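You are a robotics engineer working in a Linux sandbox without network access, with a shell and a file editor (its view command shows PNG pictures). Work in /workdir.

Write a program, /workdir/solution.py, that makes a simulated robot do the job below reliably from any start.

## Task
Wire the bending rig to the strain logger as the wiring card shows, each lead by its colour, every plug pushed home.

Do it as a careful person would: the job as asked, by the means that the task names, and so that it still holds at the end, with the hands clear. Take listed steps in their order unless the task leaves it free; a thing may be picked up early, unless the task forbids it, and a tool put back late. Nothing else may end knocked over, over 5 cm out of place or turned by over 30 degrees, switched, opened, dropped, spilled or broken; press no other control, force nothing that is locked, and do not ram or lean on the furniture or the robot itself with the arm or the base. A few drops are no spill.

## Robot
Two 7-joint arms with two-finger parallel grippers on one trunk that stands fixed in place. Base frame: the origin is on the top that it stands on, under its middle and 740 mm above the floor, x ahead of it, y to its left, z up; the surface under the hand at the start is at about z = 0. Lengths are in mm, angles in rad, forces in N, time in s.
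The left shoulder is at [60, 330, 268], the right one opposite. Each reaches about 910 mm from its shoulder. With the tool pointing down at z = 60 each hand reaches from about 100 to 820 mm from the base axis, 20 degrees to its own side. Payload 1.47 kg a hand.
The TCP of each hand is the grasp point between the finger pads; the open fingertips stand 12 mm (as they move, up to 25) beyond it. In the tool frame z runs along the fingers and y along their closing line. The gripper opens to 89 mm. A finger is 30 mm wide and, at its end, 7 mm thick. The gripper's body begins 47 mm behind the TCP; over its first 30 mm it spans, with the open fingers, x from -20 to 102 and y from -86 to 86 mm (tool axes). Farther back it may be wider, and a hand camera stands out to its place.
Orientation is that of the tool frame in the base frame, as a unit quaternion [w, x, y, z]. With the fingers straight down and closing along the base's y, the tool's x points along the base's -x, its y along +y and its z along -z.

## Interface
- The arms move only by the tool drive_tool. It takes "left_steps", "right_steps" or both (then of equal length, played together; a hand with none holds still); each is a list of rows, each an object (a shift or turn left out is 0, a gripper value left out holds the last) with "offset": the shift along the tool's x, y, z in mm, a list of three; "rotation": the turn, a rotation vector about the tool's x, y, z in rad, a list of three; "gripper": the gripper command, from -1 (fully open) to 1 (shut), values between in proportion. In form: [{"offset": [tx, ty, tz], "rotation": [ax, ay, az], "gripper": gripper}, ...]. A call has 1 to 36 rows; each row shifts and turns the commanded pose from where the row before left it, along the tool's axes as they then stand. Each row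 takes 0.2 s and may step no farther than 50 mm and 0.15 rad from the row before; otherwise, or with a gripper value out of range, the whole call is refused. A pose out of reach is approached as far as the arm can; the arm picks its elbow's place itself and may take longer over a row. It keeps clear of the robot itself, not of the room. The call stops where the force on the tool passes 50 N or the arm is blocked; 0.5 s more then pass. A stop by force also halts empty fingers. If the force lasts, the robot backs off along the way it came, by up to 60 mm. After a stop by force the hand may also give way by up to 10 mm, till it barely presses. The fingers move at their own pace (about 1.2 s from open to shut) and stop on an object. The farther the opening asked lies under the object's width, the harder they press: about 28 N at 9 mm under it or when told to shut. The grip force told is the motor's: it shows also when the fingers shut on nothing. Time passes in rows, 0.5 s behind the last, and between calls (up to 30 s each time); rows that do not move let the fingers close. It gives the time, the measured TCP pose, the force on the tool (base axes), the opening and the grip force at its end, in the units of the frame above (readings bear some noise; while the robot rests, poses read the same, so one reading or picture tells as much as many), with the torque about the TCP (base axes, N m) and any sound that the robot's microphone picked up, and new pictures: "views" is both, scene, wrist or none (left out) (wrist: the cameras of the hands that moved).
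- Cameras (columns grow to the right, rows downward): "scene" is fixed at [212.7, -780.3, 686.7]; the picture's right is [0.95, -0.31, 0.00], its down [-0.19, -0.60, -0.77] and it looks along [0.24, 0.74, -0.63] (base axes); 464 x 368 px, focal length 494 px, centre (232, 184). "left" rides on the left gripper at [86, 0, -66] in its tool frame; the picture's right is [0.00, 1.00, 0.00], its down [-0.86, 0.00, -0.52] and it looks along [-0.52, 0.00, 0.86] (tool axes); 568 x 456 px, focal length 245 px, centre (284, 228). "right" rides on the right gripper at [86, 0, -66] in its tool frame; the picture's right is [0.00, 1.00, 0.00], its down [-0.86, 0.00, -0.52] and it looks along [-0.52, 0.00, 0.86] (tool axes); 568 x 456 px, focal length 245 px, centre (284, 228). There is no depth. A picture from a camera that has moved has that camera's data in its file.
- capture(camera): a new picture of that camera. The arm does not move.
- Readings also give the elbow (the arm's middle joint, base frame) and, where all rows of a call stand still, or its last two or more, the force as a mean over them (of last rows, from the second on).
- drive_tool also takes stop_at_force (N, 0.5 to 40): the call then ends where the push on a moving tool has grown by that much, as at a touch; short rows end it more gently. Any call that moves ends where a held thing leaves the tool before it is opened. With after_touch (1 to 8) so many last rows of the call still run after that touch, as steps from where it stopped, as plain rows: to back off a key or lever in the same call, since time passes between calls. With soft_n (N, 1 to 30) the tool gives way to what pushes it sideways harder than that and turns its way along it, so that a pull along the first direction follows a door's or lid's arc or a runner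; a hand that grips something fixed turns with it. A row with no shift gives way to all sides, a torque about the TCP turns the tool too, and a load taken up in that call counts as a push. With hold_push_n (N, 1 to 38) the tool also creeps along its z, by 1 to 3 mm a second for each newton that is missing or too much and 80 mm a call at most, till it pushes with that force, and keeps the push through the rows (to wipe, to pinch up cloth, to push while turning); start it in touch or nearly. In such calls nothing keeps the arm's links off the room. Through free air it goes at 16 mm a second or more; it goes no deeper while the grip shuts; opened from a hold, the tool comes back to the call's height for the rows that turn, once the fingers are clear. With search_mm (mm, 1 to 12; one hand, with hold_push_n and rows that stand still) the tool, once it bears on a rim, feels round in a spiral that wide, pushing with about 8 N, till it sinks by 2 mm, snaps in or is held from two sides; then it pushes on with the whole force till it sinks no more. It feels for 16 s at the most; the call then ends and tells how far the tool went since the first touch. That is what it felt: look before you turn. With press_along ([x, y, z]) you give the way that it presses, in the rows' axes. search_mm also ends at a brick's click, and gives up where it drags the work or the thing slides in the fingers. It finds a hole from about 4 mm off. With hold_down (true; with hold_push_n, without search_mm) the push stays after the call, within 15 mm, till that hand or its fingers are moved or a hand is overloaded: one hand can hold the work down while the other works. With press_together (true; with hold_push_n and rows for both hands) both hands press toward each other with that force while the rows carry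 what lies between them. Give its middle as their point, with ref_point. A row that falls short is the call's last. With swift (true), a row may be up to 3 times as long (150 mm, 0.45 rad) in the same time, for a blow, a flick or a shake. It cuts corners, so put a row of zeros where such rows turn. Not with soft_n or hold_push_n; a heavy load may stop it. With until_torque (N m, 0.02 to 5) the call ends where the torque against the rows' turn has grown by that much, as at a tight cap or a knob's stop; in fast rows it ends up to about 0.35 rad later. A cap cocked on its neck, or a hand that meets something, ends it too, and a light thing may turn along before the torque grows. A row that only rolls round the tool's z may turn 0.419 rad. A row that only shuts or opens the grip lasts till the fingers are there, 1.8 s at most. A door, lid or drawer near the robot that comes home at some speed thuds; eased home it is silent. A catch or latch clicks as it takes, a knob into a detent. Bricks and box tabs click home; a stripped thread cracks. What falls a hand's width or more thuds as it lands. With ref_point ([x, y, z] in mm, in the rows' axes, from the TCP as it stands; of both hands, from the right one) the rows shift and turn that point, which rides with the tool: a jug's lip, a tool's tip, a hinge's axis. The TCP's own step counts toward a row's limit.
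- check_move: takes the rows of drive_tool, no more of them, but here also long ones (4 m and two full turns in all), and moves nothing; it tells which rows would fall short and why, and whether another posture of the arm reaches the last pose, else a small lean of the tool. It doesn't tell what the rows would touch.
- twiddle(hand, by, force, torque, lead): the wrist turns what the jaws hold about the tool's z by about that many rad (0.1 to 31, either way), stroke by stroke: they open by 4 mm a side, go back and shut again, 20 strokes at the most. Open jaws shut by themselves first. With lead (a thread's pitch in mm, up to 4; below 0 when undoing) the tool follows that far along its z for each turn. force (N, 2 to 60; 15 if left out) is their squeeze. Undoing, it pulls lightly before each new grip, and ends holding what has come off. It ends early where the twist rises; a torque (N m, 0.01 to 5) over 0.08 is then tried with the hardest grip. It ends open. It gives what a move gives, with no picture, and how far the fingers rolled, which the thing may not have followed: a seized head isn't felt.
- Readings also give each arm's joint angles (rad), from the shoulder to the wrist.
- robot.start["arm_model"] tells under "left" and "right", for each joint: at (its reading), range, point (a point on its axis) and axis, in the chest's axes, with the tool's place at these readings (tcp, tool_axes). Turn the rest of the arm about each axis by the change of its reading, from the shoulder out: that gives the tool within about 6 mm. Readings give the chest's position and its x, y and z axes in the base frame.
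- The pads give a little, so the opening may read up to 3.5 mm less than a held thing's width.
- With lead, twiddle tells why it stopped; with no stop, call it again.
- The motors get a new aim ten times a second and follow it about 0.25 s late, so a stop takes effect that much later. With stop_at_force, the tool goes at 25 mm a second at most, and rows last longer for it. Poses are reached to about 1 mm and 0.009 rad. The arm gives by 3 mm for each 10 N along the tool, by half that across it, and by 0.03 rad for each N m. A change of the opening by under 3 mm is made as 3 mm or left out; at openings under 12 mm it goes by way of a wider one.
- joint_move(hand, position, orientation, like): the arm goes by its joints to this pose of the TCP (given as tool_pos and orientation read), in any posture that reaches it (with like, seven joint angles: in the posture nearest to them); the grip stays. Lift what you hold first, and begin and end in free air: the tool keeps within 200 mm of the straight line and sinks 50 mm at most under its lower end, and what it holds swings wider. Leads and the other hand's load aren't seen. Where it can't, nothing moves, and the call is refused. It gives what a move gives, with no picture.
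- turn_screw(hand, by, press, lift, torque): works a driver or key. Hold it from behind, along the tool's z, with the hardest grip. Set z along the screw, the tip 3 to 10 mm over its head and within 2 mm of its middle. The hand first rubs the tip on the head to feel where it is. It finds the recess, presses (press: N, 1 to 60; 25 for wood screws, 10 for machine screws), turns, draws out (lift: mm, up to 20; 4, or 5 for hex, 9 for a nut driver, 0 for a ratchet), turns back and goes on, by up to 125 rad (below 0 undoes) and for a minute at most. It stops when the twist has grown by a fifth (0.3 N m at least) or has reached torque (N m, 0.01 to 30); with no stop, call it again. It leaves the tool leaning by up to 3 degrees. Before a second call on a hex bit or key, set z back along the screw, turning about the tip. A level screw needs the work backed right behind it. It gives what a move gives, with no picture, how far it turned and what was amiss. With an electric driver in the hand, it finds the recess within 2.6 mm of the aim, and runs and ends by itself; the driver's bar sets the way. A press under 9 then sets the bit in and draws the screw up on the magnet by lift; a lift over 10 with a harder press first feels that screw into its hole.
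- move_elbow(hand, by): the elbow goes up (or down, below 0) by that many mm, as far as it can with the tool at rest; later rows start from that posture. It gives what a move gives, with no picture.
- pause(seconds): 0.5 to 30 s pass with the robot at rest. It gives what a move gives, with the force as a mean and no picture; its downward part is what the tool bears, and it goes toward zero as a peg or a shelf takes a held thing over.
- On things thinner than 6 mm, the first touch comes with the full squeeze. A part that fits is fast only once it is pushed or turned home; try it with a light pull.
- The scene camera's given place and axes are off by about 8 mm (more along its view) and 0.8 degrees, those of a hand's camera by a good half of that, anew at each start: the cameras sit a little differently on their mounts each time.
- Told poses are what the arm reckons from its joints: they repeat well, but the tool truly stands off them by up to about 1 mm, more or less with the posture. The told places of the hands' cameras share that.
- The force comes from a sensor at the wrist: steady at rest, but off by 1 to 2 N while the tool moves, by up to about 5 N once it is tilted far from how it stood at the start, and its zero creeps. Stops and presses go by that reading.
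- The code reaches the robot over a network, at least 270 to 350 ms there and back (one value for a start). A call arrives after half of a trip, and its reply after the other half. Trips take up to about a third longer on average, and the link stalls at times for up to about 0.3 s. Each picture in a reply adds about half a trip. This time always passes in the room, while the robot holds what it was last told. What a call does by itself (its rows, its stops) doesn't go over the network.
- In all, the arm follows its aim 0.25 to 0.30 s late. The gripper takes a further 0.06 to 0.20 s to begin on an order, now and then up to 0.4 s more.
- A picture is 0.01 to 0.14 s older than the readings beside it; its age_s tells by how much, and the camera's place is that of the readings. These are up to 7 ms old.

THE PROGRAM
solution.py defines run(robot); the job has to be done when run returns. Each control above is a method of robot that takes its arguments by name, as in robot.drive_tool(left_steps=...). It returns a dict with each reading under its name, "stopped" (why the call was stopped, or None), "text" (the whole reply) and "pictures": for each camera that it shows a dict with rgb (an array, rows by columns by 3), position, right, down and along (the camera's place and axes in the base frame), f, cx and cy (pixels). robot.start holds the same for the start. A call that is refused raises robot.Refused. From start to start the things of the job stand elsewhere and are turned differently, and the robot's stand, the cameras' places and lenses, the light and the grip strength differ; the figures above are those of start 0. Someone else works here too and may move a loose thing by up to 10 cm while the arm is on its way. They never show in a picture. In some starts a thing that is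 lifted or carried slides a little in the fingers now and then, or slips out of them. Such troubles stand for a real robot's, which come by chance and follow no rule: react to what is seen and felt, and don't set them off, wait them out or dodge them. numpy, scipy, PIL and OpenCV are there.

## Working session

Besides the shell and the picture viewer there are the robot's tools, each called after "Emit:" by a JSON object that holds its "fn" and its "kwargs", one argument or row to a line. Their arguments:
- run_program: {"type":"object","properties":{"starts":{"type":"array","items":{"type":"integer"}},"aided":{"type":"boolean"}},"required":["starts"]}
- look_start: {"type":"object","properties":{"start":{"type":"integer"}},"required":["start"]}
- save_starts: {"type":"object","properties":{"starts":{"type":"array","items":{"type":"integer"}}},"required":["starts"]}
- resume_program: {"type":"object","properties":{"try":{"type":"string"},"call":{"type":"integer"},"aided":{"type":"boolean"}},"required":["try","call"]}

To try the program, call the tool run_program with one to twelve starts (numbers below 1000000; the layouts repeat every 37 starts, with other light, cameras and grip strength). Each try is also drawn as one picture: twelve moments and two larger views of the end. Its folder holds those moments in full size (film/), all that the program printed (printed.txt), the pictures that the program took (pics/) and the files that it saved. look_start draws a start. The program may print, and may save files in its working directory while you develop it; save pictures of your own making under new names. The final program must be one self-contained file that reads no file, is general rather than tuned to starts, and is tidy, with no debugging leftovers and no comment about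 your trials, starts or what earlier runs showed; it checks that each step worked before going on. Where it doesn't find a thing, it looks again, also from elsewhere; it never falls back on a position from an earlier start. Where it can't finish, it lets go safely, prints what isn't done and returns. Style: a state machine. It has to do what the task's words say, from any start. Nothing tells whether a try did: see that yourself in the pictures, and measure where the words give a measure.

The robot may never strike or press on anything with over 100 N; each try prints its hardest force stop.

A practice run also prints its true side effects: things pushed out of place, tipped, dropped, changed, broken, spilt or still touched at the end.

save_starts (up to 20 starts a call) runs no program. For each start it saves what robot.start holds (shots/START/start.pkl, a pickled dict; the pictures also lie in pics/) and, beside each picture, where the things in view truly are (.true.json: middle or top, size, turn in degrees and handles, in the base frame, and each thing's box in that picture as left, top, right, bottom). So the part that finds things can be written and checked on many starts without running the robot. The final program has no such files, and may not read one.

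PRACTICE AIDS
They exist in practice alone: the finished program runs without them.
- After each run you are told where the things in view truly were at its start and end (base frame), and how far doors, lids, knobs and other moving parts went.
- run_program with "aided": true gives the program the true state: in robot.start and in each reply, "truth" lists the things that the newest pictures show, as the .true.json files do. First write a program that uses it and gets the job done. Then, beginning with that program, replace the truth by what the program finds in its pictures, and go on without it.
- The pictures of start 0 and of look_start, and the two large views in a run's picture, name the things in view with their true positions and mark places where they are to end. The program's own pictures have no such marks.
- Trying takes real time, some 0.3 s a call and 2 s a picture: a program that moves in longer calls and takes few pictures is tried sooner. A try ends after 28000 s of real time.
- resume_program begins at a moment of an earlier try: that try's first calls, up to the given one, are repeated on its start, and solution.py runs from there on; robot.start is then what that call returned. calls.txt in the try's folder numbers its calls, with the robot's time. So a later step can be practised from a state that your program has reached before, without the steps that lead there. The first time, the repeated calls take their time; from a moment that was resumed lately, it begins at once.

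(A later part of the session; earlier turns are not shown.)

```bash
cd /workdir && grep -n "open(\|np.load\|imread\|imwrite\|pickle\|truth" solution.py; grep -n "print(" solution.py; grep -n "^class \|^def \|    def " solution.py | sed -n 1,200p
```

```text
2171:            print("Not done: no lead is plugged in, as the instruments or the wiring card could not be made out.")
2174:                print(f"Not done: the {end.colour} lead is not home in the {end.instrument.kind}'s "
58:def heading(yaw):
62:def leftward(yaw):
66:def wrap(angle):
70:def turn(vector):
74:def unit(vectors):
78:def tool_axes(yaw, lean=0.0, tilt=0.0):
86:class Pose:
92:    def placing(tool_point, target, axes):
95:    def to_base(self, points):
98:    def to_tool(self, points):
101:    def shifted(self, by):
104:    def at_height(self, z):
108:    def yaw(self):
111:    def steps_to(self, goal, stride, swing=0.14, fewest=1):
121:class Instrument:
128:    def yaw(self):
132:    def inward(self):
135:    def point(self, depth, left, height):
140:    def socket_offset(index):
143:    def socket(self, index):
147:    def local(self, points):
150:    def corners(self):
154:    def distance(self, points):
160:def block_distance(points, low, high):
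166:def gripper_blocks(opening):
181:def gripper_surface(opening):
193:class View:
196:    def __init__(self, picture, tool, opening, mount):
206:    def colours(self):
210:    def other_leads(self):
218:    def glare(self):
223:    def shade(self):
227:    def logs(self):
230:    def set_mount(self, mount):
234:    def project(self, points):
238:    def grain(self, point):
242:    def within(self, pixels):
245:    def ray(self, pixels):
249:    def sample(self, image, points):
252:    def cover(self, solids, margin):
266:    def unhidden(self):
273:def disc(radius):
277:def blur(image, sigma):
281:def read_pixels(image, pixels):
288:def peaks(score, radius, floor, most):
295:def summit(before, top, after):
305:def ring_candidates(view):
310:    def circle(radius):
323:def socket_rows(view):
343:def front_greenness(view, place):
350:def front_patch(instrument, index, height, shape):
356:def strokes(patch):
361:def locate_mark(view, instrument, index, height, model, reach):
377:def sightings(view, instrument, height, models, reach):
382:def ring_sightings(view, instrument, indices, reach):
389:def label_sightings(view, instrument, reach):
393:def label_pictures(views, instrument):
404:def sighting_misses(seen, place):
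410:def calibrate(seen, instrument, mount):
415:    def misses(v):
425:def track(view, instrument, free):
440:def relocate(view, instrument, free):
446:    def along_front(place, depth):
474:def colour_maps(rgb):
502:class Plug:
509:    def yaw(self):
512:    def along(self, distance):
515:    def distance(self, points):
522:    def corners(self):
528:def outline_probes(step):
545:def plug_evidence(view, colour, centres, axes, step):
558:def outline_merit(view, colour, centres, axes, step=None):
564:def climb(merit, start, steps, rounds):
577:def follow_cord(view, colour, plug, length):
601:def pin_evidence(view, plug):
613:def coloured_share(view, plug):
618:def lying_plugs(view, colour, solids, middle, reach):
634:    def merit(trials, step=None):
659:def distinct(plugs):
667:def rim_merit(view, centres, axes, step=0.8):
683:def boot_merit(view, centres, axes, step):
694:def plug_colour(view, plug):
701:def fouled(view, colour, plug):
717:def socketed_plug(view, colour, seat):
728:def held_plug(view, expected):
730:    def placed(trials):
734:    def merit(trials, step=0.8):
754:def colour_bars(view, colour):
774:def card_layouts(view):
794:def lettering(bright):
799:    def bounds(profile):
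809:def likeness(one, other):
815:def card_labels(view, mapping, kind):
823:def best_pairing(alike):
831:def card_reading(view, instruments):
853:class End:
866:    def seat(self):
870:    def gap(self, centre):
876:class Grasp:
891:    def spot(self):
894:    def pose_for(self, centre, yaw, tilt=0.0):
900:def wrist_turn(hand, yaw):
905:def shoulder_distance(hand, points):
909:def comfortable(hand, pose):
917:def detours(grasp, moves):
926:def wrist_room(hand, seat, tilt):
932:def level_distance(points, line):
937:def enclosed(points, line):
943:class Bench:
946:    def __init__(self):
953:    def lead(self, colour):
956:    def partner(self, end):
959:    def seated(self, but=None):
962:    def lying(self, but):
965:    def free_sockets(self, instrument):
968:    def solids(self):
972:    def in_place(self, instrument):
979:    def arch(self, colour):
990:    def finished(self):
993:    def earlier(self, colour):
997:    def arches(self):
1000:    def overhang(self, centres, colours):
1006:    def covered(self, end, colour):
1012:    def behind_instruments(self, point):
1015:    def instrument_distance(self, points):
1019:    def plug_clearance(pose, opening, plugs):
1026:    def clearance(self, pose, opening, but=None):
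1031:    def tilts(self, end, hand):
1035:        def cost(tilt):
1044:    def other_leads(self, colour, points):
1053:    def clutter(self, colour, footprints):
1059:    def rated(self, end, kind, options):
1077:    def barrel_grasps(self, end):
1090:    def end_grasps(self, end):
1099:    def cord_grasps(self, end):
1115:    def cramping(self, end, centres, yaws):
1123:    def place_costs(self, end, centres, yaws):
1135:    def dangers(self, end, centres):
1142:    def awkwardness(self, end):
1146:    def plan_order(self, urgency):
1161:        def trouble(colour, earlier):
1166:        def total(order):
1174:    def outcomes(end, grasp, moves):
1195:    def best_shift(self, grasp, target):
1216:    def has_room(self, grasp, poses):
1219:    def shifting_way(self, grasp, move):
1231:    def crosses_arch(self, grasp, moves):
1238:class Interrupted(Exception):
1242:class Slipped(Interrupted):
1246:def grip_command(opening):
1250:class Arms:
1255:    def __init__(self, robot):
1261:    def call(self, control, **arguments):
1267:    def pose(self, hand):
1271:    def force(self, hand):
1274:    def opening(self, hand):
1277:    def rows(self, ways, stride, swing=0.14):
1290:    def drive(self, rows, **options):
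1299:    def move(self, ways, stride=35.0, openings=None, **options):
1311:    def feel(self, hand, goal, gently, force=4.0):
1321:    def hold_down(self, hand, force):
1326:    def push(self, hand, way, most, room):
1343:    def withdraw(self, hand, goal):
1347:    def reaches(self, hand, way):
1351:    def grip(self, hand, opening):
1355:    def look(self, hand):
1359:    def raise_elbow(self, hand):
1363:    def at_stop(self, hand):
1367:    def twisted(self, hand):
1372:    def unwind(self, hand, goal):
1412:class State(Enum):
1431:def viewpoint(hand, x, y, z, yaw, lean, instrument=None):
1438:class Job:
1441:    def __init__(self, robot):
1458:    def run(self):
1470:    def route(self, hand, goal, lowest=CRUISE_HEIGHT):
1483:    def travel(self, goals, openings=None):
1486:    def haul(self, goals, lowest=HAUL_HEIGHT):
1490:    def make_room(self, hand, poses):
1498:    def clear_above(self, pose):
1503:    def look_from(self, hand, pose, opening=20):
1508:    def let_go(self, hand, opening):
1513:    def rise(self, hand):
1523:    def untwist(self):
1529:    def work_free(self, hand):
1541:    def find_instruments(self):
1560:    def calibrate_hand(self, hand):
1574:    def locate(self, view, instrument):
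1578:    def check_instruments(self):
1586:    def read_card(self):
1608:    def open_ends(self):
1611:    def survey(self):
1639:    def likeliest(self, plugs):
1641:        def credit(plug):
1648:    def urgency(self, colour):
1655:    def choose(self):
1683:    def after_setback(self, colour):
1690:    def hover(self, grasp):
1693:    def first_in_reach(self, grasps):
1698:    def plan_shift(self, end, risk):
```

```bash
cd /workdir && sed -n 1288,1360p solution.py; grep -n "Slipped" solution.py; sed -n 1850,2179p solution.py
```

```text
        return rows

    def drive(self, rows, **options):
        """Plays the rows of one hand or both; returns why they were stopped, or None."""
        for first in range(0, max(map(len, rows.values())), self.MOST_ROWS):
            steps = {hand + "_steps": each[first:first + self.MOST_ROWS] for hand, each in rows.items()}
            stopped = self.call("drive_tool", **steps, **options)["stopped"]
            if stopped:
                return stopped
        return None

    def move(self, ways, stride=35.0, openings=None, **options):
        """A move through free air."""
        rows = self.rows(ways, stride)
        for hand, opening in (openings or {}).items():
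            rows[hand][0]["gripper"] = grip_command(opening)
        stopped = self.drive(rows, **options)
        if stopped and "left the tool" in stopped:
            self.call("pause", seconds=0.5)
            raise Slipped(stopped)
        if stopped or any(np.linalg.norm(self.pose(hand).pos - way[-1].pos) > 8 for hand, way in ways.items()):
            raise Interrupted(stopped or "the arm fell short")

    def feel(self, hand, goal, gently, force=4.0):
        """Moves toward goal till something is touched, the last stretch gently; True if it was."""
        start = self.pose(hand)
        gap = goal.pos - start.pos
        stretch = unit(gap) * min(gently, np.linalg.norm(gap))
        rows = self.rows({hand: [goal.shifted(-stretch)]}, 5.0)[hand]
        count = int(np.linalg.norm(stretch) / 1.5) + 1
        return bool(self.drive({hand: rows + [{"offset": (stretch @ goal.axes / count).tolist()}] * count},
                               stop_at_force=force))

    def hold_down(self, hand, force):
        """Presses on what the hand stands on, till the hand is next moved."""
        down = -UP @ self.pose(hand).axes
        self.drive({hand: [{}] * 8}, hold_push_n=force, hold_down=True, press_along=down.tolist())

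    def push(self, hand, way, most, room):
        """Pushes harder step by step, till a snap is heard, the force is at its most or the room is used up.

        The arm sags as it pushes, so each step also rises, and gives way to what is felt from the side.
        Returns the last force and how far the hand went.
        """
        start, force, slope = self.pose(hand).pos, np.zeros(3), way + 0.32 * way[0] * UP
        for _ in range(14):
            step = 2.5 * slope + np.clip(0.2 * (force - (force @ way) * way), -1, 1)
            stopped = self.drive({hand: [{"offset": (step @ self.pose(hand).axes / 2).tolist()}] * 2 + [{}]})
            force, went = self.force(hand), (self.pose(hand).pos - start) @ way
            if stopped or "snap" in self.heard or -force @ way > most or went > room:
                break
        ease = 0.45 * min(force @ way, 0) * slope
        self.drive({hand: [{"offset": (ease @ self.pose(hand).axes / 3).tolist()}] * 3})
        return -force @ way, went

    def withdraw(self, hand, goal):
        """Moves off whatever the hand was pressing on."""
        self.drive(self.rows({hand: [goal]}, 15.0))

    def reaches(self, hand, way):
        rows = self.rows({hand: way}, 500.0, 1.5)[hand]
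        return "would fall short" not in self.robot.check_move(**{hand + "_steps": rows})["text"]

    def grip(self, hand, opening):
        self.drive({hand: [{"gripper": grip_command(opening)}, {}]})
        return self.opening(hand)

    def look(self, hand):
        picture = self.call("capture", camera=hand)["pictures"][hand]
        return View(picture, self.pose(hand), self.opening(hand), self.mounts[hand])

    def raise_elbow(self, hand):
        if self.readings[hand + "_elbow"][2] < 490:
1242:class Slipped(Interrupted):
1307:            raise Slipped(stopped)
1812:        with suppress(Slipped):
1888:        except Slipped:
    def choose_tilt(self, grasp):
        """Takes the best tilt with which the arm gets to the socket and away again."""
        tilts = self.bench.tilts(grasp.end, grasp.hand)
        for grasp.tilt in [*tilts[:3], tilts[0]]:
            home = self.before_socket(grasp, BARREL_END - PIN_TIP)
            way = [*self.route(grasp.hand, self.over_socket(grasp)), home, home.shifted(60 * UP)]
            if self.arms.reaches(grasp.hand, way):
                break

    def unfinished(self):
        """The plugs that are in their sockets but not home."""
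        return [end for end in self.bench.ends
                if end.socketed and not end.home and self.setbacks[end.colour] < MOST_SETBACKS + 4]

    def carry(self):
        """Brings what is held over its socket; a second hand waits aside if the sockets are close."""
        self.forget_lost()
        if not self.held and self.to_unplug:
            self.awkward = self.to_unplug.pop()
            return State.UNPLUG
        if not self.held:
            return State.PRESS_HOME if self.unfinished() else State.SURVEY
        for grasp in self.held.values():
            partner = self.bench.partner(grasp.end)
            if not (partner.socketed or partner.plug):
                return State.HOIST
            if grasp.tilt is None:
                self.choose_tilt(grasp)
        goals = {hand: self.over_socket(grasp) for hand, grasp in self.held.items()}
        first = next(iter(goals))
        if len(goals) == 2:
            second = goals[OTHER[first]]
            lacking = max(250 - (goals["left"].pos - goals["right"].pos)[1], 0)
            goals[OTHER[first]] = self.clear_above(second.shifted(-SIDE[first] * lacking * leftward(second.yaw)))
        else:
            self.make_room(first, goals.values())
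        try:
            self.haul(goals)
        except Slipped:
            self.interruptions += 1
            return State.CARRY
        except Interrupted:
            return State.GIVE_BACK
        return State.INSERT

    def give_back(self):
        """Lays one plug of a lead that has caught back where it was taken, to draw the lead out by the other."""
        self.haul({hand: grasp.pose.shifted(10 * UP) for hand, grasp in self.held.items()}, lowest=0)
        grasps = list(self.held.values())
        grasp = grasps[self.setbacks[grasps[0].end.colour] % len(grasps)]
        self.note_miss(grasp)
        self.set_down(grasp)
        grasp.end.plug, self.awkward = None, self.bench.partner(grasp.end)
        return State.UNPLUG if self.awkward.socketed else State.CARRY

    def fit_to_insert(self, view, grasp):
        """Whether the right plug is held, with no other cord, and so that the hand can bring it to its seat."""
        seat, colour = grasp.end.seat(), grasp.end.colour
        hand = grasp.pose_for(seat.centre, seat.yaw, grasp.tilt).to_base(gripper_surface(14))
        plug = Plug(view.tool.to_base(grasp.plug.centre), view.tool.axes @ grasp.plug.axis)
        caught = grasp.end.fouls < 3 and fouled(view, colour, plug)     # what shows every time is a reflection
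        grasp.end.fouls += caught
        return (plug_colour(view, plug) == colour and not caught
                and grasp.plug.centre[2] < FINGERTIP + 0.5 and self.bench.instrument_distance(hand).min() > -6)

    def gap(self, grasp):
        """How far the tip of a held plug's pin is from where it will be when the plug is home."""
        tip = self.arms.pose(grasp.hand).to_base(grasp.plug.along(PIN_TIP))
        return grasp.end.gap(tip) + PIN_TIP

    def enter_hole(self, grasp):
        """Feels for the hole with the pin, where it should be and then round about; True if the pin is in."""
        arms, hand, instrument = self.arms, grasp.hand, grasp.end.instrument
        arms.move({hand: [self.before_socket(grasp, 14).at_height(arms.pose(hand).pos[2] - 10),
                          self.before_socket(grasp, 7)]}, 10)
        for left, up in PROBES[:5 + 6 * grasp.tries]:
            offset = left * leftward(instrument.yaw) + up * UP
            arms.move({hand: [self.before_socket(grasp, 4).shifted(offset)]})
            arms.feel(hand, self.before_socket(grasp, BARREL_END - PIN_TIP).shifted(offset), gently=20, force=6)
            gap = self.gap(grasp)
            if gap > ENTERED_GAP and "snap" not in arms.heard:
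                gap -= arms.push(hand, instrument.inward, most=9.5, room=gap - ENTERED_GAP)[1]
            if self.lost(grasp):
                return False
            if gap < ENTERED_GAP or "snap" in arms.heard:
                return True
            arms.move({hand: [arms.pose(hand).shifted((self.gap(grasp) - 20) * instrument.inward)]}, 3)
        return False

    def insert(self):
        """Checks the socket's place and the hold on the plug, feels the pin into the hole and pushes it home."""
        arms = self.arms
        self.forget_lost()
        if not self.held:
            return State.CARRY
        hand, grasp = next(iter(self.held.items()))
        end, view = grasp.end, arms.look(hand)
        expected = end.seat().centre
        located = self.locate(view, end.instrument)
        seen = held_plug(view, grasp.taken)
        grasp.plug = seen if seen.score > 0.38 and grasp.tries % 2 == 0 else grasp.taken
        if np.linalg.norm(end.seat().centre - expected) > 8:
            return State.CARRY
        if not self.fit_to_insert(view, grasp):
            self.setbacks[end.colour] += 1
            return State.PUT_DOWN
        arms.heard = ""
        if not (located and self.enter_hole(grasp)):
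            self.setbacks[end.colour] += 1
            grasp.tries += 1
            return State.CARRY if grasp.tries < 3 else State.PUT_DOWN
        if "snap" not in arms.heard:
            arms.push(hand, end.instrument.inward, most=22, room=np.clip(self.gap(grasp), 3, 10) + 0.5)
        end.socketed, end.home, end.plug = True, "snap" in arms.heard, None
        self.plugged.append(end.colour)
        self.shifts.clear()
        self.let_go(hand, 26)
        return State.CARRY

    def look_at_socket(self, end, aside=0):
        """A view from above the socket; None if the instrument is not to be found in it."""
        left = end.instrument.socket_offset(end.socket) + aside
        outward = max(15 - np.degrees(wrist_room(end.hand, end.seat(), 0)), 0)
        pose = viewpoint(end.hand, -20, SIDE[end.hand] * left + outward, 140, outward, 0, end.instrument)
        view = self.look_from(end.hand, pose, 70)
        return view if self.locate(view, end.instrument) else None

    def press_home(self):
        """Presses a plug that did not snap in from behind, where it can't slide through the fingers."""
        end = self.unfinished()[0]
        self.setbacks[end.colour] += 2
        plug = self.look_at_plug(end)
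        if not plug:
            return State.CARRY
        gap = end.gap(plug.centre)
        if end.presses >= 2 and gap > HOME_GAP:
            self.awkward = end
            return State.UNPLUG
        end.presses += 1
        if self.grip_socketed(end, plug, BOOT_GRIP_POINT) > 5:
            force, _ = self.push_steadied(end, plug.axis, most=37, room=gap + 5)
            end.home = "snap" in self.arms.heard or force > 30 and gap < HOME_GAP
        self.let_go(end.hand, 24)
        return State.CARRY

    def unplug(self):
        """Draws a plug out again: one that will not go home, or one whose lead has to be laid out afresh."""
        arms, end = self.arms, self.awkward
        hand, end.presses = end.hand, 0
        plug = self.look_at_plug(end)
        if not plug:
            return State.CARRY
        if self.grip_socketed(end, plug, GRIP_POINT) > 11:
            pose = arms.pose(hand)
            self.hold(Grasp(end, "barrel", hand, pose, 26, 0, tilt=0.0), plug)
            if self.push_steadied(end, -plug.axis, most=30, room=16)[1] > 14:
                end.socketed = end.home = False
                arms.withdraw(hand, pose.shifted(-30 * plug.axis))
                return State.PUT_DOWN if self.bench.partner(end).socketed else State.HOIST
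        self.let_go(hand, 24)
        return State.CARRY

    def look_at_plug(self, end):
        """The plug in that end's socket. If there is none to be seen, that is looked into."""
        view = self.look_at_socket(end)
        plug = view and socketed_plug(view, end.colour, end.seat())
        if not plug:
            self.judge(end)
        return plug

    def grip_socketed(self, end, plug, grip_point):
        """Shuts the fingers on a plug in its socket and returns their opening; 0 if they did not get there."""
        axes = tool_axes(plug.yaw, GRIP_LEAN, self.bench.tilts(end, end.hand)[0])
        pose = Pose.placing(grip_point, plug.centre, axes)
        self.travel({end.hand: pose.shifted(40 * UP - 3 * plug.axis)}, {end.hand: 24})
        if self.arms.feel(end.hand, pose, gently=0, force=6):
            return 0
        opening = self.arms.grip(end.hand, 0)
        end.socketed = opening > EMPTY_GRIP
        return opening

    def push_steadied(self, end, way, most, room):
        """Pushes or pulls a socketed plug while the other hand keeps the light logger from sliding."""
        other = OTHER[end.hand]
        clear = end.instrument.kind == "logger" and self.steady(other, end)
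        self.arms.heard = ""
        outcome = self.arms.push(end.hand, way, most, room)
        if clear:
            self.arms.withdraw(other, clear)
        return outcome

    def steady(self, hand, end):
        """Holds the logger down near that end's socket. Returns the pose to withdraw to, or None."""
        logger, side = end.instrument, SIDE[hand]
        axes = tool_axes(logger.yaw + side * np.pi / 2, deg(-38))
        for aside, depth in ((55, 65), (80, 75), (110, 85)):
            left = np.clip(logger.socket_offset(end.socket) + side * aside, -125, 125)
            pose = Pose.placing(np.array([-15, 0, FINGERTIP]), logger.point(depth, left, LOGGER_HEIGHT), axes)
            near, clear = pose.shifted(15 * UP), pose.shifted(15 * UP - 90 * axes[:, 2])
            way = [*self.route(hand, clear), near]
            if self.arms.reaches(hand, [*way, pose]):
                self.arms.move({hand: way}, 25, {hand: 25})
                if self.arms.feel(hand, pose.shifted(-8 * UP), gently=20):
                    self.arms.hold_down(hand, 25)
                return clear
        return None

    def hoist(self):
        """Lifts a lead by one plug till the other hangs clear of all that it lay among, and lays it out afresh."""
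        hand, grasp = next(iter(self.held.items()))
        grasp.end, far = sorted(self.bench.lead(grasp.end.colour), key=lambda end: end.hand != hand)
        self.setbacks[far.colour] += 2
        self.hoisted, far.plug, side = far.colour, None, SIDE[hand]
        self.shifts.clear()
        spots = np.array([(x, -side * 50, PLUG_RADIUS) for x in range(140, 281, 10)])
        x = spots[np.argmin(self.bench.place_costs(far, spots, np.full(len(spots), -side * np.pi / 2))
                            + self.bench.dangers(far, spots)), 0]
        top, peak = viewpoint(hand, x, 50, HOIST_HEIGHT, 90, 0), viewpoint(hand, x, 10, PEAK_HEIGHT, 90, -45)
        self.make_room(hand, [top])
        with suppress(Interrupted):
            self.haul({hand: top})
            if self.arms.reaches(hand, [peak, top]):
                self.haul({hand: peak})
                self.haul({hand: top})
        if self.arms.force(hand)[2] < -SNAG_FORCE / 2:
            self.note_knot(far.colour)
        self.haul_to_free_place(grasp, np.array([290, side * 430, 0]))
        self.set_down(grasp)
        return State.CARRY

    def note_knot(self, colour):
        """From the second time on that a lead is held fast, the latest finished lead is taken out to free it."""
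        self.knots.append(colour)
        finished = [other for other in self.plugged if other in self.bench.finished()]
        if finished and 1 < len(self.knots) <= MOST_KNOTS:
            self.to_unplug = self.bench.lead(finished[-1])
            self.setbacks[colour] = self.setbacks[finished[-1]] = 3

    def put_down(self):
        """Lays one held plug in a free place, to be taken afresh."""
        self.forget_lost()
        if self.held:
            grasp = next(iter(self.held.values()))
            try:
                if grasp.tilt is not None:
                    self.haul_to_free_place(grasp, grasp.end.seat().along(-120))
                    self.note_miss(grasp)
            finally:
                self.set_down(grasp)
        return State.CARRY

    def haul_to_free_place(self, grasp, near):
        """Brings a held plug over the best place about that point, with its pin toward the hand's side."""
        yaw = SIDE[grasp.hand] * deg(75)
        grasp.end.plug = Plug(near * FLAT + PLUG_RADIUS * UP, heading(yaw))
        grasp.pose = grasp.pose_for(grasp.end.plug.centre, yaw)
        grasp.pose = grasp.pose.shifted(self.bench.best_shift(grasp, grasp.end)[0])
        goal = self.clear_above(grasp.pose.shifted(55 * UP))
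        self.make_room(grasp.hand, [goal])
        self.haul({grasp.hand: goal})

    def recover(self):
        """After a move that went wrong: frees the wrists, has what is held laid down and draws the hands up."""
        for hand in HANDS:
            if hand not in self.held:
                self.arms.grip(hand, max(self.arms.opening(hand), 24))
            if self.arms.at_stop(hand):
                self.work_free(hand)
        if self.held:
            return State.PUT_DOWN
        for hand in HANDS:
            self.rise(hand)
            pose = self.arms.pose(hand)
            self.arms.feel(hand, pose.shifted(60 * unit(viewpoint(hand, *REST_POINT).pos - pose.pos)), gently=0)
        if self.interruptions > MOST_INTERRUPTIONS:
            return State.FINISH
        return State.CARRY if self.bench.ends else State.FIND_INSTRUMENTS

    # ------------------------------------------------------------ the end

    def inspect(self):
        """Looks at every socket, more closely if it is not as believed, and takes up again what is amiss."""
        for hand in HANDS:
            ends = sorted((end for end in self.bench.ends if end.hand == hand), key=lambda end: end.socket)
            for group in (ends[:3], ends[3:]):
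                view = self.look_at_socket(group[1])
                for end in group:
                    if not self.as_believed(view, end):
                        self.judge(end)
        if not (self.unfinished() or self.open_ends() or self.second_round):
            self.begin_second_round()
        if self.unfinished():
            return State.PRESS_HOME
        return self.after_setback(self.open_ends()[0].colour) if self.open_ends() else State.FINISH

    def begin_second_round(self):
        """Gives the leads that were given up one more chance, now that the others are done."""
        self.second_round = True
        self.setbacks = Counter(dict.fromkeys(COLOURS, 3))
        self.shifts.clear()

    @staticmethod
    def as_believed(view, end):
        plug = view and socketed_plug(view, end.colour, end.seat())
        return end.home and end.gap(plug.centre) < HOME_GAP if plug else not end.socketed

    def judge(self, end):
        """Settles by closer looks whether a doubtful plug is home, only started or not in its socket."""
        views = list(filter(None, (self.look_at_socket(end, aside) for aside in (-12, 12))))
        gaps = [end.gap(plug.centre) for view in views if (plug := socketed_plug(view, end.colour, end.seat()))]
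        if views:
            end.socketed = bool(gaps)
            end.home = end.home and end.socketed and np.mean(gaps) < HOME_GAP

    def finish(self):
        if self.bench.instruments:
            self.travel({hand: viewpoint(hand, *REST_POINT) for hand in HANDS})
        return None

    def report(self):
        if not self.bench.ends:
            print("Not done: no lead is plugged in, as the instruments or the wiring card could not be made out.")
        for end in self.bench.ends:
            if not end.home:
                print(f"Not done: the {end.colour} lead is not home in the {end.instrument.kind}'s "
                      f"socket {end.socket + 1} from the left.")


def run(robot):
    Job(robot).run()
```

View /workdir/runs/050_start360496/film.png

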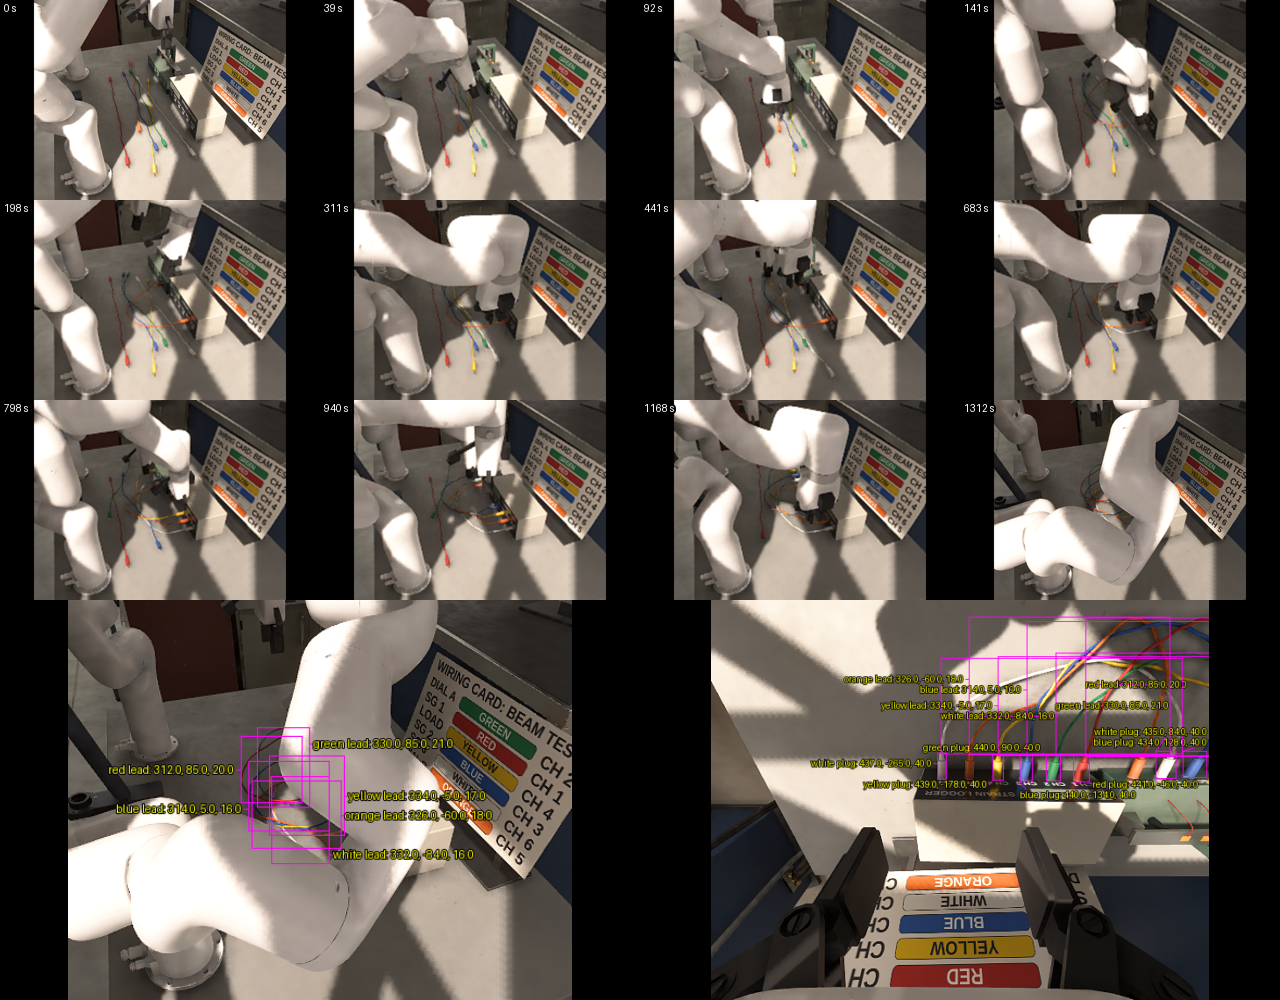

